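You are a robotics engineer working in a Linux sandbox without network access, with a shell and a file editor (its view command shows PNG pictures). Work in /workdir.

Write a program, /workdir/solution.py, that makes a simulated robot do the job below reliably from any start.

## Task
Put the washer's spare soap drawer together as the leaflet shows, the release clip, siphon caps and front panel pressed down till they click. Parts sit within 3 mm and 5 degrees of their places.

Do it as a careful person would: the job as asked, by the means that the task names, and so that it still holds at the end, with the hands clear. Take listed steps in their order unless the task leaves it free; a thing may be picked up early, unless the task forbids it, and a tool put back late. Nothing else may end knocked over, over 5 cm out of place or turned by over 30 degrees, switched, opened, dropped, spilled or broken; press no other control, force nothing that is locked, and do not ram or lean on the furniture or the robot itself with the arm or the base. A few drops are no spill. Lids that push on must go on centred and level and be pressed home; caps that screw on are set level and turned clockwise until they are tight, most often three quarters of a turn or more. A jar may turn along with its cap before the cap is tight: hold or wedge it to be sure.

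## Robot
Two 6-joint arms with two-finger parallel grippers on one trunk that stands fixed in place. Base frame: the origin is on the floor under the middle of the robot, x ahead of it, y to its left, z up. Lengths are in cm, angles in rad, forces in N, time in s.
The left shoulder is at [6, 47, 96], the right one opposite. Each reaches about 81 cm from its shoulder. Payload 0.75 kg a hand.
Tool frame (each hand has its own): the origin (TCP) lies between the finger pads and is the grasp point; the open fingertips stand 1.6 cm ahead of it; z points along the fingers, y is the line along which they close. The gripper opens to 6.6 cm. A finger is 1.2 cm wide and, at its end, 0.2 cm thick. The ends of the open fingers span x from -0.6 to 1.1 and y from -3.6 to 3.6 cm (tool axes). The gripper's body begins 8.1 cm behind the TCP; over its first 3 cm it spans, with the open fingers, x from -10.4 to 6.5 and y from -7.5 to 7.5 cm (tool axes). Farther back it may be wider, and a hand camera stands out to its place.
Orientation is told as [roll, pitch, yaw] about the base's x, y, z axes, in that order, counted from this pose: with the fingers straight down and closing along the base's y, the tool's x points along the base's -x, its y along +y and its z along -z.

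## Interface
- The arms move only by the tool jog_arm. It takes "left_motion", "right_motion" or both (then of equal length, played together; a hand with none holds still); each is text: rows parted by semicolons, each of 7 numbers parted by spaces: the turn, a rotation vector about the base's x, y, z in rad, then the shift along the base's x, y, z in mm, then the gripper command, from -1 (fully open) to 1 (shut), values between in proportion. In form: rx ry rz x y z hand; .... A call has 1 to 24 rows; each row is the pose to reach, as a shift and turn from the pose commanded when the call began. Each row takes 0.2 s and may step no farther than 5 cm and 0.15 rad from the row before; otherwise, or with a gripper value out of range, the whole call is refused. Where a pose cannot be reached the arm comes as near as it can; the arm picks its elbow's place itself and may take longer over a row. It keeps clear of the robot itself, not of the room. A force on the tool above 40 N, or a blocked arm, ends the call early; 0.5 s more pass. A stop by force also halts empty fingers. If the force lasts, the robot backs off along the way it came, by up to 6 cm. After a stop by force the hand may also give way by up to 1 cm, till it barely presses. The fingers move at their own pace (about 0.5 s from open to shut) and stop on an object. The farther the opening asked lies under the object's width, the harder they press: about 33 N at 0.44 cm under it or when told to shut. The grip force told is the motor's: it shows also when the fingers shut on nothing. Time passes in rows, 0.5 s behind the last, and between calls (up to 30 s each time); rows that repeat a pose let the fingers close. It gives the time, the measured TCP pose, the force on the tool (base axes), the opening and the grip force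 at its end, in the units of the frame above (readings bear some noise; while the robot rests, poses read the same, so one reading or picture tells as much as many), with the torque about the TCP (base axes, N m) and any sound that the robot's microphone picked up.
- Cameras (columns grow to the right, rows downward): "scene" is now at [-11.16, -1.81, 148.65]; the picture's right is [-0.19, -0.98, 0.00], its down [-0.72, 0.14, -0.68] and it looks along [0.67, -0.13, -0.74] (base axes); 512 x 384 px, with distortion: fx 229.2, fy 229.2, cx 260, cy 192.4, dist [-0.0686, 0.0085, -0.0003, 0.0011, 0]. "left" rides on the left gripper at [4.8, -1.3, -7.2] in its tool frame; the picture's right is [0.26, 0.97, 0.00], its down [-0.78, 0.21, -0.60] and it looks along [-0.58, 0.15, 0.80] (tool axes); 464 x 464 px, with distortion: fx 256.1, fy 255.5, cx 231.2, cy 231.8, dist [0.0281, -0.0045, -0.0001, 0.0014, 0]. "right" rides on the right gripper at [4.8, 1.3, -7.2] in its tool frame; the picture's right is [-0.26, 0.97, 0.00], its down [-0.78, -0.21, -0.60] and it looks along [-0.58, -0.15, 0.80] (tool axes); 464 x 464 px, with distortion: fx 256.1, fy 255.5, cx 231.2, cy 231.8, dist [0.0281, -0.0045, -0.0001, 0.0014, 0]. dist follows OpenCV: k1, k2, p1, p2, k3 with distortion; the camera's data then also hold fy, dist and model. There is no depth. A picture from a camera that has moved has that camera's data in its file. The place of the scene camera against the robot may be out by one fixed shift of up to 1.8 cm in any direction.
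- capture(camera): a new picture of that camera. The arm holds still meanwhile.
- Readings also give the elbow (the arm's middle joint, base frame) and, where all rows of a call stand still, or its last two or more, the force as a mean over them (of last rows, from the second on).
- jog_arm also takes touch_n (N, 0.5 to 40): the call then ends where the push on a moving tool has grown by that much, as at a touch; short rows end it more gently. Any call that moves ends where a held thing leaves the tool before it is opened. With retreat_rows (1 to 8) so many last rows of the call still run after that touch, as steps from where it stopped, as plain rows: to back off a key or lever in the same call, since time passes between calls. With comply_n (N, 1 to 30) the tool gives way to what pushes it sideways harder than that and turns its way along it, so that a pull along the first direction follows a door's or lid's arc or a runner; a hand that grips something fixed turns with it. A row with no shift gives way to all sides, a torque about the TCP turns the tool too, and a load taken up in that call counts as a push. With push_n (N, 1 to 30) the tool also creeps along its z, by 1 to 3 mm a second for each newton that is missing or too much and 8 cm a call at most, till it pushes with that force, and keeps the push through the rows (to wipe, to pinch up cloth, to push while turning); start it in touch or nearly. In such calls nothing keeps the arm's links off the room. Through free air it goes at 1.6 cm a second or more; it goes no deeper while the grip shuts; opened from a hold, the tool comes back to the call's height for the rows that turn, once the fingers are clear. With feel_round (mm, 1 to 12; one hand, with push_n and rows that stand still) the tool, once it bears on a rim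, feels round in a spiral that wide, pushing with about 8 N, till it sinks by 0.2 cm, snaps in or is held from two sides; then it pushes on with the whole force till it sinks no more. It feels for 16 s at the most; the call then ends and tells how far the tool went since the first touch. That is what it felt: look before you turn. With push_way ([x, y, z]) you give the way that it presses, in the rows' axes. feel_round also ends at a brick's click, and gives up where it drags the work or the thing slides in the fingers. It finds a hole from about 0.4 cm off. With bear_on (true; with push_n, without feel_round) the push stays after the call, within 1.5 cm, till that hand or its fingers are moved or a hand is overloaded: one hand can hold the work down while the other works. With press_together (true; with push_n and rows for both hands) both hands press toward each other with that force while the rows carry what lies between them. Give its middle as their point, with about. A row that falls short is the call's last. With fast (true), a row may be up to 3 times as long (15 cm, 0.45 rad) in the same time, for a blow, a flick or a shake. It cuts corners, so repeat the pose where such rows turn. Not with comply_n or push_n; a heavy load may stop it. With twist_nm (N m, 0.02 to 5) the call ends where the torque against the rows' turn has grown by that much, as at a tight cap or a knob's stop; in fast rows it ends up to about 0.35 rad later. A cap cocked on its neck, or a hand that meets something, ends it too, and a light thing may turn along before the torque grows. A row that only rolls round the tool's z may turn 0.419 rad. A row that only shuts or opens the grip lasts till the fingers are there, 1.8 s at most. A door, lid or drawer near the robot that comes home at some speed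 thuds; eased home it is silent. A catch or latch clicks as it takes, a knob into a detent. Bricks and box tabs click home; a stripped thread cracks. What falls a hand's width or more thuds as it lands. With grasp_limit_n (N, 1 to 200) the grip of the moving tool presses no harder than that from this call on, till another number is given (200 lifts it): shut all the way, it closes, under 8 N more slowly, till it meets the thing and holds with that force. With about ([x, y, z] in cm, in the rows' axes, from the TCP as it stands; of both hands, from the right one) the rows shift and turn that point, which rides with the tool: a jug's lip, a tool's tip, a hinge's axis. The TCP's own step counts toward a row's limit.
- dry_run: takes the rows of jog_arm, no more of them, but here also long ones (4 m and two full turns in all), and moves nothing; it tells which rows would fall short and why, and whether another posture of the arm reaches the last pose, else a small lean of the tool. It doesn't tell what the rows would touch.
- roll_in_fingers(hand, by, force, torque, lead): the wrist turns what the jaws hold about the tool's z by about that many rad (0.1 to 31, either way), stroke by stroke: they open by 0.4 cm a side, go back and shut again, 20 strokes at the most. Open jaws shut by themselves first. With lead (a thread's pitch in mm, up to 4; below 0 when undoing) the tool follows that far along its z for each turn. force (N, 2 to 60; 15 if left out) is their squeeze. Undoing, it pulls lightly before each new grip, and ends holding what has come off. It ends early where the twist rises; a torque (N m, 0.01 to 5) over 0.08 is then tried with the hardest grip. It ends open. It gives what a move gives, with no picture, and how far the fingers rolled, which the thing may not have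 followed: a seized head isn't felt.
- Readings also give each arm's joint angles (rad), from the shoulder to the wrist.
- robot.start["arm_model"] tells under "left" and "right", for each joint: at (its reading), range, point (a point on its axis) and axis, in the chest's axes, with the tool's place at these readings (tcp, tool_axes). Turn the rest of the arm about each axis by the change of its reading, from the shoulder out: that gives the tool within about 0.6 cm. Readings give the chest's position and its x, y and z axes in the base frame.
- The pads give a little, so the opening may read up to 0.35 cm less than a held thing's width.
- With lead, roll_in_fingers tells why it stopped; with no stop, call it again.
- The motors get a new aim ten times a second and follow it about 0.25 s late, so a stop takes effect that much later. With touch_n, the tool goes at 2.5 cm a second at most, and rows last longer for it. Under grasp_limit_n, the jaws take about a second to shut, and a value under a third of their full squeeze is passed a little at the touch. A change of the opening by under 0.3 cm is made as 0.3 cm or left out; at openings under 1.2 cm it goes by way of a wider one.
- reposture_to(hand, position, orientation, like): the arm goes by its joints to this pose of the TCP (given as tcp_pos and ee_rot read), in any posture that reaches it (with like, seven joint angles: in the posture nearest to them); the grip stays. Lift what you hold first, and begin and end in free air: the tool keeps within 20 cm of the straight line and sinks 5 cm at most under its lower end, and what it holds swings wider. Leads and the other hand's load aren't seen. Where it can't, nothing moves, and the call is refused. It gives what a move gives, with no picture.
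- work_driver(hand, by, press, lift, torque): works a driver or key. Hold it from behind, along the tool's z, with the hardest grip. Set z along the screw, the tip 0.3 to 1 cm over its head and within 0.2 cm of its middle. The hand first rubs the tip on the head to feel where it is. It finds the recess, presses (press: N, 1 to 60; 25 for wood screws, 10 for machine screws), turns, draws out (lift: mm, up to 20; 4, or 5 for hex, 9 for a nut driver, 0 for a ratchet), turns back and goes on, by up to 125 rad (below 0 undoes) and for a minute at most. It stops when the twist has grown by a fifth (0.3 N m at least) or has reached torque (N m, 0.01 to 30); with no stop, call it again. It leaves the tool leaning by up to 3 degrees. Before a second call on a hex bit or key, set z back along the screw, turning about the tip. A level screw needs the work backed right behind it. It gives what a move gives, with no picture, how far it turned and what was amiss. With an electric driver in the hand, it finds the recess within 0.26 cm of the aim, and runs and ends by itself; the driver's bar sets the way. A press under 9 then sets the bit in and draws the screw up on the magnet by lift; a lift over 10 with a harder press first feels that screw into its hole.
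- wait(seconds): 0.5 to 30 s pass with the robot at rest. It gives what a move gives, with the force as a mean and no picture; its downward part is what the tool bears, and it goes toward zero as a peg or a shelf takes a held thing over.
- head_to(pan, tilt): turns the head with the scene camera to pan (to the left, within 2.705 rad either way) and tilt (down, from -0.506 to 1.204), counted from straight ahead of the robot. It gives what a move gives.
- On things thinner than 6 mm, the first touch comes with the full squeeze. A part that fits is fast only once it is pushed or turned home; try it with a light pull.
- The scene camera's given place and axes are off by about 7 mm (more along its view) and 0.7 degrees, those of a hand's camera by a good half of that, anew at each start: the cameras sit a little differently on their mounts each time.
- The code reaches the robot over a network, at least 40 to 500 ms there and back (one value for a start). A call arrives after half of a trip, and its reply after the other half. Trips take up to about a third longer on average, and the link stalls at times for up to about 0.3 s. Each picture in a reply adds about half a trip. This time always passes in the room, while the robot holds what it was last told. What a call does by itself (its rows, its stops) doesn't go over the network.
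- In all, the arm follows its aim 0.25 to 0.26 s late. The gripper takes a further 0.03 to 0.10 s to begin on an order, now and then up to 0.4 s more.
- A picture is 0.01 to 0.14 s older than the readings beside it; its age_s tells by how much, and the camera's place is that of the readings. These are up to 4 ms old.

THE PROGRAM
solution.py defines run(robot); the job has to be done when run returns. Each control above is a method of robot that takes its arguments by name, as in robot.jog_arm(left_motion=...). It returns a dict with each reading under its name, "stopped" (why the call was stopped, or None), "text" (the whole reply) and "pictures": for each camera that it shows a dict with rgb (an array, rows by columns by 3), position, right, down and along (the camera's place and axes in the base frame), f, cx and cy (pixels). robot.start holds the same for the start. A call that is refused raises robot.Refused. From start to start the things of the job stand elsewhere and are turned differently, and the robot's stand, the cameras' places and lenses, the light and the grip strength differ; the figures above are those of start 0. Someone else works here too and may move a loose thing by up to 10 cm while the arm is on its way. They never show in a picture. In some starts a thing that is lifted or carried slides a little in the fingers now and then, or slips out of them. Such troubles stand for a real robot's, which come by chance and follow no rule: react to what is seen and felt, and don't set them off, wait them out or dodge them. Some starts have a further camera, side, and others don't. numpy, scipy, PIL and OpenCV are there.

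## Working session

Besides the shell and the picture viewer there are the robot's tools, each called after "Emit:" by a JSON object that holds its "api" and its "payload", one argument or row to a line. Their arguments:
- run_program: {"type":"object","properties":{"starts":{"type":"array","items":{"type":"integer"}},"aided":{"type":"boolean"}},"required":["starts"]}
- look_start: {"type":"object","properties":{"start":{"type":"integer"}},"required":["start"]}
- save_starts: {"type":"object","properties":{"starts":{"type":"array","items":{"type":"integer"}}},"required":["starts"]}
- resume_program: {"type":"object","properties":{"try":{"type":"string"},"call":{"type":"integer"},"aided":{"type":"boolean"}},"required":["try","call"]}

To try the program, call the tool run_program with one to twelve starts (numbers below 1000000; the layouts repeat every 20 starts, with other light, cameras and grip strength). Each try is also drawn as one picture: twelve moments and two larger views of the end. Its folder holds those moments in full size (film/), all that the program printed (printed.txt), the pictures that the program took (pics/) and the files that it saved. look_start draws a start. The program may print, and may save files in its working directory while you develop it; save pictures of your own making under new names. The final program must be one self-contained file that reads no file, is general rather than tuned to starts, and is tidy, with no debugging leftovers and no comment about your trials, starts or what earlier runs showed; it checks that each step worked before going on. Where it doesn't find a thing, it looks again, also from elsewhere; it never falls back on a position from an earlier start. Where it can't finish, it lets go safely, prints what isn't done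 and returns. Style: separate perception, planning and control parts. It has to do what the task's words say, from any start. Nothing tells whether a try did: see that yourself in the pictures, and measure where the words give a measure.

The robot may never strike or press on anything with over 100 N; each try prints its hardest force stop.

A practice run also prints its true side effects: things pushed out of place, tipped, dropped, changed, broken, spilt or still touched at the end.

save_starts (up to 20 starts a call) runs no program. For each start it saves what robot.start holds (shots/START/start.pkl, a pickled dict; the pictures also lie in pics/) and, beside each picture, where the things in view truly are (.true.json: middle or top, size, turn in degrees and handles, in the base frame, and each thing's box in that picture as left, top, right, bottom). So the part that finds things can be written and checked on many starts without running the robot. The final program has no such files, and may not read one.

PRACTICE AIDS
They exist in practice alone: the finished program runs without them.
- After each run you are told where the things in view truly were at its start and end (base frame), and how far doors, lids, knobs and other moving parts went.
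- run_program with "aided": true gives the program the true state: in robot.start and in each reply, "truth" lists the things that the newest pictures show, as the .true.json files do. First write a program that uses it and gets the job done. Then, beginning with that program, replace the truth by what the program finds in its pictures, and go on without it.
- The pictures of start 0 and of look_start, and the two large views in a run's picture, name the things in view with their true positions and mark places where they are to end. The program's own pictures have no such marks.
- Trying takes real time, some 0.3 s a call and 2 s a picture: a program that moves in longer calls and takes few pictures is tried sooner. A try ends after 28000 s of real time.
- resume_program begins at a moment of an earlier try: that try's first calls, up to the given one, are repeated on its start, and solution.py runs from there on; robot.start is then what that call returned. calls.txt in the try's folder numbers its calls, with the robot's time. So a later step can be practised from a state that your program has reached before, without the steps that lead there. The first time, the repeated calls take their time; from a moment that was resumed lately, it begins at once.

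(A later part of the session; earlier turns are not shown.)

```bash
cd /workdir && ls && wc -l src/*.py
```

```text
pics
runs
shots
solution.py
src
src_017
start0
tools
v
    75 src/a_geometry.py
   100 src/b_shape.py
   156 src/c_parts.py
   134 src/d_view.py
    47 src/e_hand.py
   122 src/f_arm.py
   223 src/g_find.py
   177 src/h_eyes.py
   511 src/i_plan.py
   195 src/j_control.py
   438 src/k_job.py
  2178 total
```

```bash
cd /workdir && cat src/i_plan.py
```

```text
# ======================================================================================
# Planning: what stands where, and the room that a hand needs
# ======================================================================================

PINCH = np.array([0.28, 0, 1.25])      # the point of the tool that is brought onto a pinch
TIP = np.array([0.28, 0, 1.75])        # the end of the shut fingers
PALM = np.concatenate([box_skin(box, 1.5) for box in (
    (-4.5, 4.0, -7.5, 7.5, -15, -8.1), (3.0, 6.5, -3.5, 3.5, -11, -6.8), (-10.4, -4.5, -3.2, 3.2, -14, -8.1),
    (-3, 3, -3, 3, -23, -15))])
TRUNK_FRONT, TRUNK_TOP = 18.0, 84.0


@functools.lru_cache(maxsize=None)
def hand_points(opening):
    """Points on the outside of a hand, in the tool frame."""
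    points = [PALM]
    for z in (1.75, 1.5, 1.25, 1.0, 0.7, 0.4, 0, -0.5, -1, -1.6, -2.3, -3, -3.8, -4.6, -5.5, -6.4, -7.3):
        x0, x1, y0, y1 = (np.interp(-z, -FINGER_SECTIONS[:, 0], column) for column in FINGER_SECTIONS[:, 1:].T)
        points.append([(x, side * (y + opening / 2), z)
                       for x in np.linspace(x0, x1, 4) for y in (y0, y1) for side in BOTH])
    return np.concatenate(points)


HAND_CORNERS = hand_points(2.0)[ConvexHull(hand_points(2.0)).vertices]


def clearance_among(solids, points, most):
    for shape, pose in solids:
        most = min(most, shape.clearance(carry(inverse(pose), points), max(most, 0)))
    return most


class World:
    def __init__(self):
        self.table = 74.0
        self.body = Thing("drawer body", BODY)
        self.parts = [Thing("siphon cap" if seat.kind is CAP else seat.name, seat.kind) for seat in SEATS]
        self.things = [self.body] + self.parts
        self.ground = None
        self.body_in_doubt = True

    @property
    def loose(self):
        return [part for part in self.parts if part.pose is not None and not part.seat]

    @property
    def drawer(self):
        """The body and the parts that are in it."""
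        return [self.body] + [part for part in self.parts if part.seat]

    @property
    def riders(self):
        return [(part.kind.shape.thinned(0.3), inverse(self.body.pose) @ part.pose) for part in self.drawer[1:]]

    def occupant(self, seat):
        return next((part for part in self.parts if part.seat is seat), None)

    def home(self, seat):
        return self.body.pose @ seat.pose

    def solids(self, without=()):
        return [(thing.kind.shape, thing.pose) for thing in self.things
                if thing.pose is not None and thing not in without]

    def without(self, things):
        other = copy.copy(self)
        other.things = [thing for thing in self.things if thing not in things]
        return other

    def move_body(self, pose):
        """Takes a new pose of the body, and with it of all that sits in it."""
        move = pose @ inverse(self.body.pose)
        for thing in self.drawer:
            thing.pose = move @ thing.pose

    def clearance(self, points, without=(), most=2.5):
        """How near points come to the things, to what else stands about, to the trunk and to
        the leaning leaflet. Until the table is mapped, all that is near it counts as taken."""
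        x, _, z = points.T
        leaflet = self.ground.leaflet if self.ground else 64
        least = min(most, np.min(0.9 * (leaflet - x) + 0.33 * (z - self.table)),
                    np.min(np.maximum(x - TRUNK_FRONT, z - TRUNK_TOP)))
        if not self.ground:
            return min(least, self.headroom(points) - 9)
        points = points[z < self.table + 15]
        if not len(points):
            return least
        return clearance_among(self.solids(without), points, min(least, self.ground.clearance(points)))

    def clearance_without(self, thing):
        return lambda points, most: self.clearance(points, [thing], most)

    def headroom(self, points):
        return points[:, 2].min() - self.table

    def lift_needed(self, points, without, least):
        """How far points must rise, from `least` on, to be clear of everything."""
        return next((lift for lift in np.arange(least, 9, 0.5) if self.clearance(points + lift * Z, without) > 1.4), 9)

    def room(self, points, without=()):
        """How much bare table there is round each point (x, y)."""
        distances = [footprint_distance(*solid, points) for solid in self.solids(without)]
        return np.min(distances + [self.ground.room(points)], axis=0)


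def excess(value):
    return np.maximum(value, 0)


def strain(angles):
    """How awkward postures are; infinite where they come too near a joint's end."""
    _, shoulder, elbow, forearm, pitch, roll = np.moveaxis(angles, -1, 0)
    possible = ((-1.0 < shoulder) & (shoulder < 1.19) & (0.45 < elbow) & (elbow < 2.6) & (np.abs(forearm) < 2.5)
                & (0.25 < pitch) & (pitch < 2.05) & (np.abs(roll) < 2.9))
    cost = (4 * excess(0.95 - elbow) ** 2 + 20 * excess(shoulder - 1.0) ** 2 + 300 * excess(shoulder - 1.12) ** 2
            + 0.15 * forearm ** 2 + 4 * excess(0.6 - pitch) ** 2 + excess(np.abs(roll) - 2.4) ** 2)
    return np.where(possible, cost, np.inf)


def tilt(poses):
    """How far the fingers lean from straight down."""
    return np.arccos(np.clip(-poses[..., 2, 2], -1, 1))


def arched_path(world, model, start, goal, points, without=()):
    """Joint angles from start to goal, lifted at the shoulder so that the points that ride
    on the tool pass over everything. None if they cannot."""
    swing = np.abs(goal - start) @ (25, 25, 20, 10, 11, 7)
    line = np.linspace(start, goal, int(swing) + 3)
    up = np.array([0, -1, 0, 0, 0, 0])

    def lift_needed(angles):
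        for lift in np.arange(0, 0.6, 0.025):
            there = carry(model.tool(angles + lift * up), points)
            if world.headroom(there) > 1.2 and world.clearance(there, without, 1.9) > 1.8:
                return lift
        return np.inf

    lifts = np.array([lift_needed(angles) for angles in line])
    if np.isinf(lifts).any():
        return None
    lifts = np.minimum(np.maximum.accumulate(lifts), np.maximum.accumulate(lifts[::-1])[::-1])
    places = np.arange(len(lifts))
    lifts = np.max(lifts - 0.015 * excess(np.abs(places[:, None] - places) - 2), axis=1)
    return np.concatenate([[start], line + lifts[:, None] * up, [goal]])


# ======================================================================================
# Planning: where to look from
# ======================================================================================

def viewpoints(model, target, distance, elevations, sight):
    """Postures, with their strain, in which the hand's camera has the target along `sight`."""
    turns = np.arange(0, 2 * np.pi, np.pi / 8)
    eulers = [(azimuth, QUARTER + elevation, roll) for azimuth in turns for elevation in elevations for roll in turns]
    cameras = np.tile(np.eye(4), (len(eulers), 1, 1))
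    cameras[:, :3, :3] = Rotation.from_euler("ZYZ", eulers).as_matrix()
    cameras[:, :3, 3] = target - distance * cameras[:, :3, :3] @ unit(sight)
    tools = cameras @ inverse(model.mount)
    angles = model.angles(tools)
    cost = strain(angles) + excess(tilt(tools) - 0.9) * 3
    return angles[np.isfinite(cost)], cost[np.isfinite(cost)]


def choose_viewpoint(world, model, points, target, distance, near, unlike, sight, elevations=(0.9, 1.15, 1.4), without=()):
    """A posture that is free for the points that ride on the tool, has a clear sight of the
    target, is not far from the posture `near`, and looks otherwise than the camera poses
    `unlike`. None if there is none."""
    angles, cost = viewpoints(model, target, distance, elevations, sight)
    cameras = np.array([model.camera(posture) for posture in angles]).reshape(-1, 4, 4)
    cost = cost + 0.25 * np.abs(angles - near) @ (1, 1, 1, 1, 1, 0.7)
    for other in unlike:
        cost += 2 * np.exp(-np.sum((cameras[:, :3, 2] - other[:3, 2]) ** 2, axis=1) / 0.25)
        cost += 2 * np.exp(-np.sum((cameras[:, :3, :3] - other[:3, :3]) ** 2, axis=(1, 2)) / 1.5)
    for index in np.argsort(cost):
        hand = carry(model.tool(angles[index]), points)
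        line = np.linspace(target, cameras[index, :3, 3], 30)[3:]
        if world.headroom(hand) > 2 and world.clearance(hand) > 2 and (
                world.ground is None or world.clearance(line, without) > 0.8):
            return angles[index]
    return None


def least_seen(world, views, near=None):
    """The spot of the table that the views have shown least, of those not far from `near`."""
    ground = world.ground
    spots = ground.grid[::4, ::4]
    wanted = (ground.room(spots) > 1).astype(float)
    reach = 28 if near is None else 8
    near = world.body.middle if near is None else near
    wanted *= np.exp(-0.5 * (np.linalg.norm((spots - near)[..., :2], axis=2) / reach) ** 2)
    for view in views:
        shown = from_above(view, view.labels, spots + 2 * Z, cv2.INTER_NEAREST)[1]
        wanted *= 1 - 0.5 * shown * (np.linalg.norm(spots - view.pose[:3, 3], axis=2) < 34)
    return spots[peaks(cv2.GaussianBlur(wanted, (0, 0), 2), 0, 1)[0]] + 2 * Z


# ======================================================================================
# Planning: grasps, and chains of them by way of the table
# ======================================================================================

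HOVER = 3.5          # how far above a grasp the hand stops to look
REGRASP = 2.0        # the cost of setting a part down and taking it anew


class Grasp:
    """The tool's pose in a part's frame, with the opening for letting go."""

    def __init__(self, pose, width, cost=0.0):
        self.pose, self.width, self.cost = pose, width, cost
        self.loose = round(max(width + 0.7, 1.3), 2)


@functools.lru_cache(maxsize=None)
def grasps_of(kind):
    grasps = []
    for point, axis, width, cost in kind.pinches:
        for side, angle in itertools.product(BOTH[:1] if len(kind.twins) > 1 else BOTH, np.radians(range(0, 360, 10))):
            along = turn(axis * angle)[:3, :3] @ (X if axis[2] else -Z)
            axes = np.array([np.cross(side * axis, along), side * axis, along]).T
            grasp = Grasp(frame(point - axes @ PINCH, axes), width, cost)
            if kind.shape.clearance(carry(grasp.pose, hand_points(grasp.loose)), 1) > 0.08:
                grasps.append(grasp)
    return grasps


class Hold:
    """One hand holding a part that stands at a pose: how wide it may open there, and how far
    above that pose it must let go."""

    def __init__(self, side, grasp, pose, twin):
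        self.side, self.grasp, self.pose, self.twin = side, grasp, pose, twin
        self.tool = pose @ twin @ grasp.pose
        self.opening, self.drop = grasp.loose, 0.0


def in_reach(model, tools, lift):
    """Whether the arm can take these poses, and those that far above them."""
    return np.isfinite(strain(model.angles(tools)) + strain(model.angles(shifted(tools, lift * Z))))


def room_on_table(world, thing, hold):
    """Completes a hold on a part that stands free; returns the cost of what is in its way."""
    best = np.inf
    for play in (2.4, 1.5, 1.0):
        opening = round(min(WIDEST, max(1.3, hold.grasp.width + play)), 2)
        hand = carry(hold.tool, hand_points(opening))
        own = min(thing.kind.shape.clearance(carry(inverse(hold.pose @ hold.twin), hand + lift * Z), 1) for lift in (0, 0.7, 1.5))
        free = min(world.clearance(hand + lift * Z, [thing], 1.5) for lift in (0, 1.5))
        if free > 0.3 and own > 0.07 and world.headroom(hand) > 0.2 and world.headroom(hand[:len(PALM)]) > 0.8:
            cost = (1.5 - free) ** 2 + 0.4 * (2.4 - play) ** 2
            if cost < best:
                best, hold.opening = cost, opening
        if best < 0.3:
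            break
    return best


def room_at_seat(clearance, table, hold, seat, margin=0.15):
    """Completes a hold on a part in its seat; returns the cost of letting go early."""
    hand = carry(hold.tool, hand_points(hold.grasp.loose))
    for hold.drop in np.arange(0, max(0.1, min(seat.guided - 1.5, 2.0)), 0.25):
        if all(clearance(hand + (hold.drop + lift) * Z, 1) > margin for lift in (0, 0.6, 1.5)):
            palm = clearance(hand[:len(PALM)] + hold.drop * Z, 1.5)
            if palm > 4 * margin and hand[:, 2].min() + hold.drop > table + 0.8:
                return 0.7 * hold.drop + (1.5 - palm) + (1.0 if hold.drop and seat.kind.clicks else 0)
    return np.inf


def seat_effort(model, seat, tools, own_costs, home):
    """How ill these poses of the tool suit an arm for putting a part in at `home`."""
    telling = home[..., :3, :3] @ seat.kind.telling
    blind = np.sum(tools[..., :3, 1] * telling, axis=-1) * model.mount[1, 3] < 0
    pressing = 0.08 * seat.kind.clicks * np.eye(6)[1]
    cost = 2.2 * tilt(tools) ** 2 + own_costs + 0.7 * blind + 1.5 * strain(model.angles(tools) + pressing)
    return np.where(np.isfinite(strain(model.angles(shifted(tools, (seat.guided + 2.5) * Z)))), cost, np.inf)


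def parking_places(world, thing, rests, keep_out=None):
    """Poses on bare table at which a part may be set down, and their costs."""
    spots = np.array(list(itertools.product(np.arange(26, 62, 2.5), np.arange(-35, 40, 2.5))))
    poses, costs = [], []
    for rest in rests:
        round_foot = thing.kind.stands_round(rest)
        for yaw in np.radians(range(0, 1 if round_foot else 360, 15)):
            laid = turn(Z * yaw) @ rest
            foot = spots[:, None] + carry(laid, box_skin(thing.kind.shape.span, 3.0))[:, :2]
            room = world.room(foot, [thing]).min(axis=1)
            if keep_out is not None:
                room = np.minimum(room, keep_out(foot).min(axis=1))
            cost = 0.08 * excess(5 - room) ** 2 + 0.012 * np.linalg.norm(spots - thing.middle[:2], axis=1)
            left = room > 1.5
            for _ in range(30 if round_foot else 10):
                if left.any():
                    best = np.flatnonzero(left)[np.argmin(cost[left])]
                    left &= np.linalg.norm(spots - spots[best], axis=1) > (3 if round_foot else 6)
                    poses.append(shifted(laid, (*spots[best], world.table)))
                    costs.append(cost[best])
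    return poses, costs


class Transfer:
    """Finds the cheapest chain of holds that takes a part to a seat or, without one, to bare
    table outside keep_out. grip: the side and the grasp with which the part is held already.
    shunned: sides and grasps that have failed. Holds are checked against the things only
    when a chain uses them."""

    def __init__(self, world, models, thing, seat=None, keep_out=None, grip=None, shunned=()):
        self.world, self.models, self.thing, self.seat = world, models, thing, seat
        kind = thing.kind
        self.grasps = [grip[1]] if grip else grasps_of(kind)
        lying = [rest for rest in kind.rests[1:] if rest[2, 2] > thing.pose[2, 2] - 0.3]
        parks, costs = parking_places(world, thing, kind.rests[:1] + lying, keep_out)
        self.poses = [thing.pose] + ([world.home(seat)] if seat else []) + parks
        self.place_cost = np.r_[np.zeros(len(self.poses) - len(parks)), costs]
        self.goals = [1] if seat else list(range(1, len(self.poses)))
        table = [self._list_holds(node, shunned) for node in range(len(self.poses))]
        self.checked = {}
        if grip:
            table[0], self.checked[0] = [(0, SIDES.index(grip[0]), 0, 0, 0)], None
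        table = np.concatenate(table)
        self.node, self.side, self.twin, self.grasp = table[:, :4].T.astype(int)
        self.cost, self.carrier = table[:, 4], self.side * len(self.grasps) + self.grasp

    def _list_holds(self, node, shunned):
        """Rows of node, side, twin, grasp and cost: the holds at one pose that an arm reaches."""
        kind, at_seat = self.thing.kind, node == 1 and self.seat is not None
        offsets = np.array([grasp.pose for grasp in self.grasps])
        tools = self.poses[node] @ kind.twins[:, None] @ offsets
        slant = np.abs(tools[..., 2, 1])
        lowest = (tools[..., 2, :3] @ HAND_CORNERS.T).min(axis=-1) + tools[..., 2, 3] - self.world.table
        twin, grasp = np.nonzero((tilt(tools) < 1.15) & (lowest > 0.15) & (slant < 0.15 + (slant.min() if node == 0 else 0)))
        tools, own = tools[twin, grasp], np.array([grasp.cost for grasp in self.grasps])[grasp]
        rows = []
        for number, side in enumerate(SIDES):
            model = self.models[side]
            if at_seat:
                cost = seat_effort(model, self.seat, tools, own, self.poses[node])
            else:
                cost = np.where(in_reach(model, tools, HOVER), strain(model.angles(tools)), np.inf) + 0.8 * tilt(tools) ** 2 + 0.4 * own
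            if node == 0:
                cost += [1.5 * shunned.count((side, self.grasps[index])) for index in grasp]
            rows.append(np.c_[0 * twin + node, 0 * twin + number, twin, grasp, cost][np.isfinite(cost)])
        return np.concatenate(rows)

    def _check(self, entry):
        world, node = self.world, self.node[entry]
        hold = Hold(SIDES[self.side[entry]], self.grasps[self.grasp[entry]], self.poses[node], self.thing.kind.twins[self.twin[entry]])
        if node == 1 and self.seat:
            self.cost[entry] += room_at_seat(world.clearance_without(self.thing), world.table, hold, self.seat)
        else:
            self.cost[entry] += room_on_table(world, self.thing, hold)
        self.checked[entry] = hold

    def _cheapest(self):
        """The entries of the cheapest chain as far as is known, and its cost."""
        to_go = np.full(len(self.poses), np.inf)
        to_go[self.goals] = self.place_cost[self.goals]
        layers = []
        for _ in range(4):
            placing = self.cost + to_go[self.node]
            carrying = np.full(2 * len(self.grasps), np.inf)
            np.minimum.at(carrying, self.carrier, placing)
            taking = self.cost + carrying[self.carrier]
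            layers.append((placing, taking))
            to_go = np.full(len(self.poses), np.inf)
            np.minimum.at(to_go, self.node, taking + REGRASP + self.place_cost[self.node])
            to_go[:2] = np.inf
        totals = [np.min(taking[self.node == 0], initial=np.inf) for _, taking in layers]
        chain, node = [], 0
        for placing, taking in layers[np.argmin(totals)::-1] if np.isfinite(min(totals)) else []:
            chain.append(np.argmin(np.where(self.node == node, taking, np.inf)))
            chain.append(np.argmin(np.where(self.carrier == self.carrier[chain[-1]], placing, np.inf)))
            node = self.node[chain[-1]]
        return chain, min(totals)

    def plan(self):
        """The holds, by turns for taking and for placing, and their whole cost."""
        for _ in range(1500):
            chain, cost = self._cheapest()
            unchecked = [entry for entry in chain if entry not in self.checked]
            if not unchecked:
                return [self.checked[entry] for entry in chain], cost
            for entry in unchecked:
                self._check(entry)
        return [], np.inf


def room_wanted(world, models, part):
    """For a part that is hemmed in: where the hand would be if what hinders it were away."""
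    neighbours = [other for other in world.loose if other is not part]
    for away in (neighbours, neighbours + world.drawer):
        holds, _ = Transfer(world.without(away), models, part).plan()
        if holds:
            return carry(holds[0].tool, hand_points(holds[0].opening))
    return None


def choose_press(world, models, part):
    """The side and the tool's pose for pressing a part down with the shut fingers, where it
    stands highest. None if no hand gets there."""
    turns = np.arange(0, 2 * np.pi, np.pi / 8)
    eulers = [(azimuth, np.pi - lean, roll) for azimuth in turns for lean in np.arange(0, 1.1, 0.15) for roll in turns]
    axes = np.array([frame(axes=matrix) for matrix in Rotation.from_euler("ZYZ", eulers).as_matrix()]) @ frame(-TIP)
    options = []
    for rank, point in enumerate(carry(part.pose, part.kind.presses)):
        tools = shifted(axes, point)
        for side, model in models.items():
            cost = 3 * tilt(tools) ** 2 + strain(model.angles(tools)) + 0.3 * rank - 5 * point[2]
            options += [(cost[index], side, tools[index]) for index in np.flatnonzero(in_reach(model, tools, HOVER))]
    for _, side, tool in sorted(options, key=lambda option: option[0]):
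        hand = carry(tool, hand_points(0))
        if world.clearance(hand + 0.5 * Z, most=1) > 0.1 and world.clearance(hand[:len(PALM)]) > 1:
            return side, tool
    return None


# ======================================================================================
# Planning: sliding the body to where the hands reach its seats
# ======================================================================================

OUT_OF_REACH = 30.0


@functools.lru_cache(maxsize=None)
def seat_options(seat):
    """The tool's poses, in the body's frame, that leave the hand room at a seat, and their costs."""
    solids = [(BODY.shape, frame())] + [(earlier.kind.shape, earlier.pose) for earlier in SEATS[:SEATS.index(seat)]]
    holds = [Hold(None, grasp, seat.pose, twin) for twin in seat.kind.twins[::1 + len(seat.kind.twins) // 16]
             for grasp in grasps_of(seat.kind)]
    holds = [hold for hold in holds if tilt(hold.tool) < 1.15 and abs(hold.tool[2, 1]) < 0.15]
    costs = np.array([hold.grasp.cost + room_at_seat(functools.partial(clearance_among, solids), 0, hold, seat) for hold in holds])
    return np.array([hold.tool for hold in holds])[np.isfinite(costs)], costs[np.isfinite(costs)]


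def stance_cost(models, poses, seats):
    """For each pose of the body, the cost of the best holds at these seats."""
    total = 0
    for seat in seats:
        tools, costs = seat_options(seat)
        each = [seat_effort(model, seat, poses[:, None] @ tools, costs, poses[:, None]) for model in models.values()]
        total = total + np.minimum(np.min(each, axis=(0, 2)), OUT_OF_REACH)
    return total


class Slide:
    """A move of the body over the table: its poses on the way, the parts that are in its way
    and the hold on the body."""

    def __init__(self, world, goal):
        self.world = world
        self.poses = [between(world.body.pose, goal, share) for share in np.linspace(0, 1, 7)]
        self.blockers = [part for part in world.loose if self._blocks(part)]
        self.hold = None

    def distance(self, points):
        return np.min([footprint_distance(BODY.shape, pose, points) for pose in self.poses], axis=0)

    def _blocks(self, part):
        outline = carry(part.pose, part.kind.skin)[:, :2]
        return self.distance(outline).min() < min(1.8, footprint_distance(BODY.shape, self.poses[0], outline).min() - 0.1)

    def stays_on_bare_table(self):
        outline = np.concatenate([carry(pose, BODY.skin) for pose in self.poses] + [carry(self.poses[-1] @ SEATS[-1].pose, PANEL.skin)])
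        return self.world.ground.room(outline).min() > min(1.5, self.world.ground.room(outline[:len(BODY.skin)]).min() - 0.1)

    def choose_hold(self, models):
        """Finds the best hold on the body for the whole way; returns its cost."""
        world, grasps = self.world, grasps_of(BODY)
        tools = np.array(self.poses)[:, None] @ np.array([grasp.pose for grasp in grasps])
        options = []
        for side, model in models.items():
            cost = np.where(in_reach(model, tools, HOVER), strain(model.angles(tools)), np.inf).max(axis=0) + 0.8 * tilt(tools[0]) ** 2
            options += [(cost[index] + 0.4 * grasps[index].cost, side, index) for index in np.flatnonzero(np.isfinite(cost))]
        for cost, side, index in sorted(options)[:40]:
            self.hold = Hold(side, grasps[index], self.poses[0], frame())
            hands = np.concatenate([carry(tool, hand_points(2.0)) for tool in tools[2::2, index]])
            if np.isfinite(room_on_table(world, world.body, self.hold)) and world.clearance(hands, world.drawer + self.blockers) > 0.8:
                return cost
        return np.inf


def plan_slide(world, models, keep_free=None):
    """The slide of the body that pays best for the seats still to be filled, or None.
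    keep_free: points that it has to get clear of."""
    start, seats = world.body.pose, [seat for seat in SEATS if not world.occupant(seat)]
    best, best_cost = None, stance_cost(models, start[None], seats)[0] + (keep_free is not None) * OUT_OF_REACH / 2
    if best_cost < 3 + len(seats):
        return None
    yaws, xs, ys = np.meshgrid(np.radians(range(-72, 73, 12)), *[np.arange(-12, 13, 1.5)] * 2, indexing="ij")
    poses = np.array([turn(Z * (heading(start[:3, 0]) + yaw), (*(start[:2, 3] + (x, y)), world.table))
                      for yaw, x, y in zip(yaws.flat, xs.flat, ys.flat)])
    costs = np.reshape([stance_cost(models, some, seats) for some in np.split(poses, len(yaws))], yaws.shape)
    near_miss = ndimage.maximum_filter(costs, footprint=[[(0, 1, 0), (1, 1, 1), (0, 1, 0)]])
    distances, angles = np.hypot(xs, ys), np.abs(yaws)
    costs += 0.15 * (near_miss - costs) + 2 + 0.15 * distances + angles + 2.0 * ((distances > 4.6) | (angles > 0.45))
    costs = costs.ravel()
    for index in np.argsort(costs):
        if costs[index] >= best_cost:
            break
        if keep_free is not None and BODY.shape.clearance(carry(inverse(poses[index]), keep_free), 2) < 1.5:
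            continue
        slide = Slide(world, poses[index])
        cost = costs[index] + (REGRASP + 0.5) * len(slide.blockers)
        if cost < best_cost and slide.stays_on_bare_table():
            cost += 0.5 * slide.choose_hold(models)
            if cost < best_cost:
                best, best_cost = slide, cost
    return best
```

```bash
cd /workdir && cat src/k_job.py
```

```text
# ======================================================================================
# The job
# ======================================================================================

OUTWARD = {"left": 1, "right": -1}
FIRM, GENTLE = (14, 24, 34, 44, 56), (6,)           # forces for parts that click, and for the others
PAST_THE_LOAD = np.array([0, -0.5, 1])              # where a camera sees past what its hand holds


class Setback(Exception):
    """A step did not go as planned; the things are looked at anew."""


class Job:
    def __init__(self, robot):
        self.link, self.world = Link(robot), World()
        self.arms = {side: Arm(self.link, side, ArmModel(side, GIVEN_MOUNT[side])) for side in SIDES}
        self.eyes = Eyes(self.link, self.arms, self.world)
        self.busy = set(SIDES)              # the arms that are not parked
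        self.arm = self.arms["left"]        # the arm that moved last
        self.load = self.grip = None        # the part in its hand, and the grasp that it has on it
        self.taken = None                   # the hold with which that part was taken
        self.shunned = []                   # the sides and grasps that have failed

    @property
    def held(self):
        """The load's pose in the tool's frame."""
        return inverse(self.grip.pose)

    # ---- getting about

    def outline(self, arm):
        """Points on a hand and on what it holds, in the tool's frame."""
        points = hand_points(round(max(arm.opening, arm.asked_opening), 1))
        return np.concatenate([points, carry(self.held, self.load.kind.skin)]) if self.load else points

    def travel(self, arm, goal, parking=False):
        """Takes a hand, with what it holds, over everything to the goal's joint angles."""
        if not parking:
            for side in self.busy - {arm.side}:
                self.park(self.arms[side])
            self.busy.add(arm.side)
        self.arm = arm
        path = arched_path(self.world, arm.model, arm.angles, goal, self.outline(arm), [self.load])
        if path is None:
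            raise Setback("there is no free way")
        arm.follow(path, 2.5 if self.load else 3.5)
        if arm.adrift:
            arm.anchor(goal)

    def park(self, arm):
        self.travel(arm, joint_angles(arm.side, frame((26, 38 * OUTWARD[arm.side], 103), FINGERS_DOWN)), parking=True)
        self.busy.discard(arm.side)

    def lift(self, least=HOVER):
        """Takes the hand straight up till it is clear."""
        height = self.world.lift_needed(carry(self.arm.pose, self.outline(self.arm)), [self.load], least)
        if height:
            self.arm.rise(height)

    def look(self):
        view = self.eyes.look(self.arm)
        if self.load:
            self.load.pose = view.tool @ self.held
        return view

    def look_at(self, target, distance, unlike=(), arms=None, **options):
        """A view of the target from the first arm that can give one, in a list; else an empty list."""
        nearest = sorted(self.arms.values(), key=lambda arm: np.linalg.norm(target - SHOULDER[arm.side]) - 10 * (arm is self.arm))
        for arm in [self.arm] if self.load else arms or nearest:
            points = self.outline(arm) if self.load else hand_points(WIDEST)
            goal = choose_viewpoint(self.world.without([self.load]), arm.model, points, np.array(target, float), distance,
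                                    arm.angles, [view.pose for view in unlike], PAST_THE_LOAD if self.load else Z, **options)
            if goal is not None:
                arm.asked_opening = 0 if self.load else WIDEST
                with contextlib.suppress(Setback, Stopped):
                    self.travel(arm, goal)
                    return [self.look()]
        return []

    # ---- finding things

    def survey(self):
        """Each hand looks at the body and round it from several sides."""
        world, views = self.world, []
        for side, arm in self.arms.items():
            own, out = [], OUTWARD[side]
            for x, y in ((46, 5 + 4 * out), (42, 20 * out), (50, -5 * out), (32, 0), (52, 28 * out)):
                if world.body.pose is None:
                    for view in self.look_at((x, y, world.table), 32, own, [arm]):
                        self.eyes.note_body(view)
                        own.append(view)
            if world.body.pose is None:
                raise Setback("the drawer's body is not to be seen")
            for number, (x, y, distance) in enumerate(((-4, 3, 30), (-14, 14, 26), (2, 16, 26), (-14, 2, 26), (0, 0, 22),
                                                       (-4, 8, 24), (-6, 0, 26), (-4, 6, 28), (-6, 4, 24), (-3, 3, 26))):
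                if number < 6 or sum(sighting[0] == side for sighting in self.eyes.sightings) < 6:
                    for view in self.look_at(world.body.middle + (x, y * out, 0), distance, own, [arm]):
                        self.eyes.note_body(view)
                        own.append(view)
            views += own
        self.eyes.calibrate(views)
        self.eyes.find_parts(views, remap=True)
        self.search_parts(12, views, remap=True)

    def search_body(self):
        world, views = self.world, []
        for x, y, distance in ((-3, 0, 27), (0, 0, 32), (-4, 9, 28), (-4, -9, 28), (-12, 0, 28), (3, 0, 24)):
            if world.body_in_doubt:
                for view in self.look_at(world.body.middle + (x, y, 0), distance, views):
                    self.eyes.find_body(view)
                    views.append(view)
                    TRACE("body search", world.body_in_doubt, world.body.pose[:3, 3])
        if world.body_in_doubt:
            raise Setback("the drawer's body is not to be seen")

    def search_parts(self, looks, views=(), remap=False):
        """Looks, each time where least has been seen, till all parts are found."""
        world, views = self.world, list(views)
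        for _ in range(looks):
            missing = [part for part in world.parts if part.pose is None]
            if not missing:
                return
            spot = least_seen(world, views, missing[0].last_seen)
            TRACE("search", [part.name for part in missing], spot)
            views += self.look_at(spot, 22, views[-2:], elevations=(1.15, 1.4)) or self.look_at(spot, 26, views[-2:])
            if len(views) > 2:
                self.eyes.find_parts(views, remap)

    # ---- taking and placing

    def hover(self, hold):
        arm = self.arms[hold.side]
        arm.asked_opening = hold.opening
        self.travel(arm, arm.reach(shifted(hold.tool, HOVER * Z)))
        return self.look()

    def close_on(self, thing, hold):
        """From above a hold, goes down and shuts the fingers on a thing. Returns whether they hold it."""
        arm = self.arm
        thing.pose = thing.pose @ hold.twin
        tool = thing.pose @ hold.grasp.pose
        arm.settle(shifted(tool, HOVER * Z), Gauge(PINCH, (0.15, 0.15, 0.4)))
        miss = arm.lower(tool, PINCH)
        if miss[2] < 0.5:
            arm.set_opening(0)
        TRACE("  grasp", miss, "opening", arm.opening, hold.grasp.width)
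        return miss[2] < 0.5 and abs(arm.opening - hold.grasp.width + 0.1) < 0.35

    def pick(self, part, hold):
        view = self.hover(hold)
        there = self.eyes.confirm(part, view)
        self.eyes.review(view, part)
        if not there:
            part.lose()
            raise Setback(f"the {part.name} is no longer there")
        shift, angle = part.kind.gap(part.pose, hold.pose)
        if shift > 0.6 or angle > 0.15 or self.world.body_in_doubt:
            raise Setback(f"things stand otherwise at the {part.name}")
        held = None
        if self.close_on(part, hold):
            held = self.eyes.track_held(part, self.look(), inverse(self.arm.pose) @ part.pose, on_table=True)
        if held is None:
            self.shunned.append((hold.side, hold.grasp))
            self.let_go(hold.opening)
            part.lose()
            raise Setback(f"the {part.name} is not in the fingers")
        self.load, self.grip, self.taken, part.views = part, Grasp(inverse(held), hold.grasp.width), hold, []
        self.lift()

    def let_go(self, opening, rise=HOVER):
        self.load = None
        self.arm.set_opening(opening)
        self.lift(rise)

    def look_at_load(self):
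        """A view in which the load's pose in the fingers has been found anew."""
        view, part = self.look(), self.load
        held = self.eyes.track_held(part, view, self.held)
        if held is None or self.arm.opening < self.grip.width - 0.5:
            raise Setback(f"the {part.name} is not seen in the fingers")
        self.grip, part.pose = Grasp(inverse(held), self.grip.width), view.tool @ held
        return view

    def set_down(self, hold):
        arm, part = self.arm, self.load

        def tool(height):
            return shifted(hold.pose @ hold.twin, height * Z) @ self.grip.pose

        self.travel(arm, arm.reach(tool(HOVER)))
        self.eyes.review(self.look_at_load(), part)
        middle = carry(self.held, part.kind.shape.middle)
        arm.settle(tool(1.2), Gauge(middle, (0.25, 0.25, 0.4)))
        miss = arm.lower(tool(-0.1), middle)
        TRACE("  down", miss)
        arm.relax()
        part.pose = part.kind.rested(arm.pose @ self.held, self.world.table)
        self.let_go(hold.opening)

    def insert(self, seat, hold):
        """Lines the load up over its seat by eye, lowers it and presses it home."""
        arm, part, world = self.arm, self.load, self.world

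        def tool(offset):
            return world.home(seat) @ frame(offset) @ hold.twin @ self.grip.pose

        def gauge():
            return Gauge(carry(self.held, part.kind.ends), seat.play, world.body.pose[:3, :3])

        def look():
            if not self.eyes.track_body(self.look_at_load()):
                raise Setback("the drawer's body is no longer there")
            TRACE("  miss", (inverse(world.home(seat)) @ part.pose)[:3, 3], np.degrees(turn_of(inverse(world.home(seat)) @ part.pose @ inverse(hold.twin))))

        self.travel(arm, arm.reach(tool((seat.guided + 2.5) * Z)))
        look()
        for aside in np.outer((1, 1, 1.8, 0.3), seat.aside):
            for _ in range(4):
                mouth = aside + (seat.guided + 0.45) * Z
                arm.settle(tool(mouth), gauge())
                look()
                if gauge().misfit(arm.pose, tool(mouth)) < 1.4:
                    break
            hold = Hold(arm.side, self.grip, world.home(seat), hold.twin)
            if np.isinf(room_at_seat(world.clearance_without(part), world.table, hold, seat, margin=0.03)):
                raise Setback(f"the {part.name} sits askew in the fingers")
            arm.lower(tool(aside + (hold.drop + 0.15) * Z), self.held[:3, 3])
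            arm.relax()
            look()
            height = (part.pose - world.home(seat))[2, 3]
            if height < hold.drop + 0.5:
                break
            TRACE("  blocked")
            arm.rise(seat.guided + 1 - height)
        else:
            raise Setback(f"the {part.name} does not go in")
        if not hold.drop:
            part.clicked = arm.press(self.held[:3, 3], FIRM if part.kind.clicks else GENTLE)
        part.seat, part.pose = seat, world.home(seat)
        TRACE("  clicked", part.clicked, "drop", hold.drop)
        self.let_go(self.grip.loose, max(HOVER, seat.guided + 1 - hold.drop))

    def move(self, part, holds, seat=None):
        """Carries out the first two holds of a chain."""
        TRACE(part.name, [(hold.side[0], round(57.3 * tilt(hold.tool)), hold.grasp.width) for hold in holds], "t", self.link.reply["time_s"])
        self.pick(part, holds[0])
        if seat and len(holds) == 2:
            self.insert(seat, holds[1])
        else:
            self.set_down(holds[1])

    # ---- making room

    def put_aside(self, part, keep_out):
        holds, _ = Transfer(self.world, self.eyes.models, part, keep_out=keep_out, shunned=self.shunned).plan()
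        if not holds:
            raise Setback(f"there is no room for the {part.name}")
        self.move(part, holds)

    def slide_body(self, slide):
        """Clears the way, or if it is clear draws the body over the table by one of its walls."""
        world = self.world
        TRACE("slide", (slide.poses[-1] - slide.poses[0])[:2, 3], np.degrees(gap(slide.poses[-1], slide.poses[0])[1]).round())
        if slide.blockers:
            return self.put_aside(slide.blockers[0], slide.distance)
        view = self.hover(slide.hold)
        if not self.eyes.track_body(view) or gap(world.body.pose, slide.poses[0])[0] > 0.6:
            raise Setback("the drawer's body stands otherwise")
        arm = self.arm
        try:
            if self.close_on(world.body, slide.hold):
                grasp = inverse(world.body.pose) @ arm.pose
                arm.follow([arm.reach(pose @ grasp) for pose in slide.poses], 0.8)
                arm.relax()
                world.move_body(self.eyes.level(arm.pose @ inverse(grasp)))
        finally:
            world.body_in_doubt = True
            self.let_go(slide.hold.opening)

    def make_room(self, part):
        """Moves one thing that keeps the hands from a part."""
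        world = self.world
        hand = room_wanted(world, self.eyes.models, part)
        if hand is not None:
            for other in world.loose:
                if other is not part and other.kind.shape.clearance(carry(inverse(other.pose), hand), 2) < 1:
                    return self.put_aside(other, lambda points: np.linalg.norm(points - part.middle[:2], axis=-1) - 9)
            slide = plan_slide(world, self.eyes.models, hand) if world.clearance(hand, [part]) < 1 else None
            if slide:
                return self.slide_body(slide)
        part.lose()
        raise Setback(f"no hand gets at the {part.name}")

    # ---- checking

    def seen_at_home(self, part, views):
        """Whether the views show a part at home; None if they do not show it in its seat at all."""
        found = self.eyes.seating(part, views) if views else None
        if found is None:
            return None
        shift, angle = part.kind.gap(found, frame())
        TRACE("  seating", part.name, found[:3, 3], round(np.degrees(angle), 1))
        at_home = shift < 0.25 and angle < 0.06
        part.pose = self.world.home(part.seat) @ (frame() if at_home else found)
        return at_home

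    def check_seating(self, part):
        """Whether a part sits at home, seen from where the hand is and then from elsewhere."""
        world, views = self.world, []
        for attempt in range(3):
            target = carry(world.home(part.seat), part.kind.shape.middle + 2 * Z)
            new = self.look_at(target, 17, views, elevations=(0.7, 0.95), without=[part, world.body]) if attempt else [self.look()]
            views += [view for view in new if self.eyes.track_body(view)]
            at_home = self.seen_at_home(part, views)
            if at_home:
                return True
        if world.body_in_doubt:
            raise Setback("the drawer's body is no longer there")
        if at_home is None and not part.clicked:
            part.lose()
            raise Setback(f"the {part.name} is not in its seat")
        return False

    def press_home(self, part):
        """Presses a part down with the shut fingers."""
        world = self.world
        choice = choose_press(world, self.eyes.models, part)
        if choice is None:
            return
        arm, before = self.arms[choice[0]], world.body.pose
        arm.asked_opening = 0
        self.travel(arm, arm.reach(shifted(choice[1], HOVER * Z)))
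        if not self.eyes.track_body(self.look()):
            raise Setback("the drawer's body is no longer there")
        tool = world.body.pose @ inverse(before) @ choice[1]
        arm.settle(shifted(tool, 1.2 * Z), Gauge(TIP, (0.08, 0.08, 0.3)))
        miss = arm.lower(shifted(tool, -(part.pose - world.home(part.seat))[2, 3] * Z), TIP)
        part.clicked |= arm.press(TIP, FIRM if part.kind.clicks else GENTLE)
        TRACE("  fingertip", miss, "clicked", part.clicked)
        self.lift()

    def secure(self, part):
        """Sees to it that a part in its seat is home. One that stays high is to be put in anew."""
        for presses_left in (2, 1, 0):
            seated = self.check_seating(part)
            if (seated and (part.clicked or not part.kind.clicks)) or ((seated or part.clicked) and not presses_left):
                return
            if presses_left:
                self.press_home(part)
        part.seat = None
        raise Setback(f"the {part.name} stays above its seat")

    def inspect(self):
        """Looks the whole drawer over. Returns the seats whose parts are not seen at home."""
        world, views = self.world, []
        for target in ((0, -7, 5), (3, -3, 5), (-2, 4, 3)):
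            new = self.look_at(carry(world.body.pose, target), 22, views, elevations=(0.95, 1.2), without=world.drawer)
            views += [view for view in new if self.eyes.track_body(view)]
        return [seat for seat in SEATS if not self.seen_at_home(world.occupant(seat), views)]

    # ---- the leaflet's steps

    def recover(self):
        """Gets the hand clear and empty after a setback."""
        arm, part = self.arm, self.load
        if part and arm.opening < max(self.grip.width - 0.5, 0.08):
            part.pose, self.load = arm.pose @ self.held, None
            part.lose()
        self.lift(0)
        with contextlib.suppress(Setback):
            self.search_body()
        if self.load:
            part.pose = arm.pose @ self.held
            holds, _ = Transfer(self.world, self.eyes.models, part, grip=(arm.side, self.grip)).plan()
            self.set_down(holds[1] if holds else self.taken)

    def advance(self, seat):
        """Does the next thing towards filling a seat."""
        world = self.world
        self.search_body()
        self.search_parts(4 if any(part.kind is seat.kind for part in world.loose) else 12)
        slide = plan_slide(world, self.eyes.models)
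        if slide:
            return self.slide_body(slide)
        plans = [(part, *Transfer(world, self.eyes.models, part, seat, shunned=self.shunned).plan())
                 for part in world.loose if part.kind is seat.kind]
        if not plans:
            raise Setback(f"no {seat.name} is to be seen")
        part, holds, _ = min(plans, key=lambda plan: plan[2])
        if holds:
            self.move(part, holds, seat)
        else:
            self.make_room(part)

    def fill(self, seat):
        """Works at one of the leaflet's steps till its part is home."""
        setbacks, shaken = 0, False
        for _ in range(20):
            try:
                if shaken:
                    self.recover()
                    shaken = False
                if self.world.occupant(seat):
                    return self.secure(self.world.occupant(seat))
                self.advance(seat)
            except (Setback, Stopped) as trouble:
                print(f"{seat.name}: {trouble}")
                setbacks, shaken = setbacks + 1, True
                if setbacks > 6:
                    break
        raise Setback(f"the {seat.name} could not be put in")

    def withdraw(self):
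        """Puts down what is still held, and takes both hands away."""
        with contextlib.suppress(Setback, Stopped):
            if self.load:
                self.recover()
        for arm in sorted(self.arms.values(), key=lambda arm: arm is not self.arm):
            with contextlib.suppress(Setback, Stopped):
                self.park(arm)


def run(robot):
    job, to_do = Job(robot), list(SEATS)
    try:
        job.survey()
        for last_round in (False, True):
            while to_do:
                job.fill(to_do[0])
                to_do.pop(0)
            if not last_round:
                to_do = job.inspect()
    except (Setback, Stopped) as trouble:
        print(f"Stopping: {trouble}. Not done: {', '.join(seat.name for seat in to_do)}.")
    job.withdraw()
```

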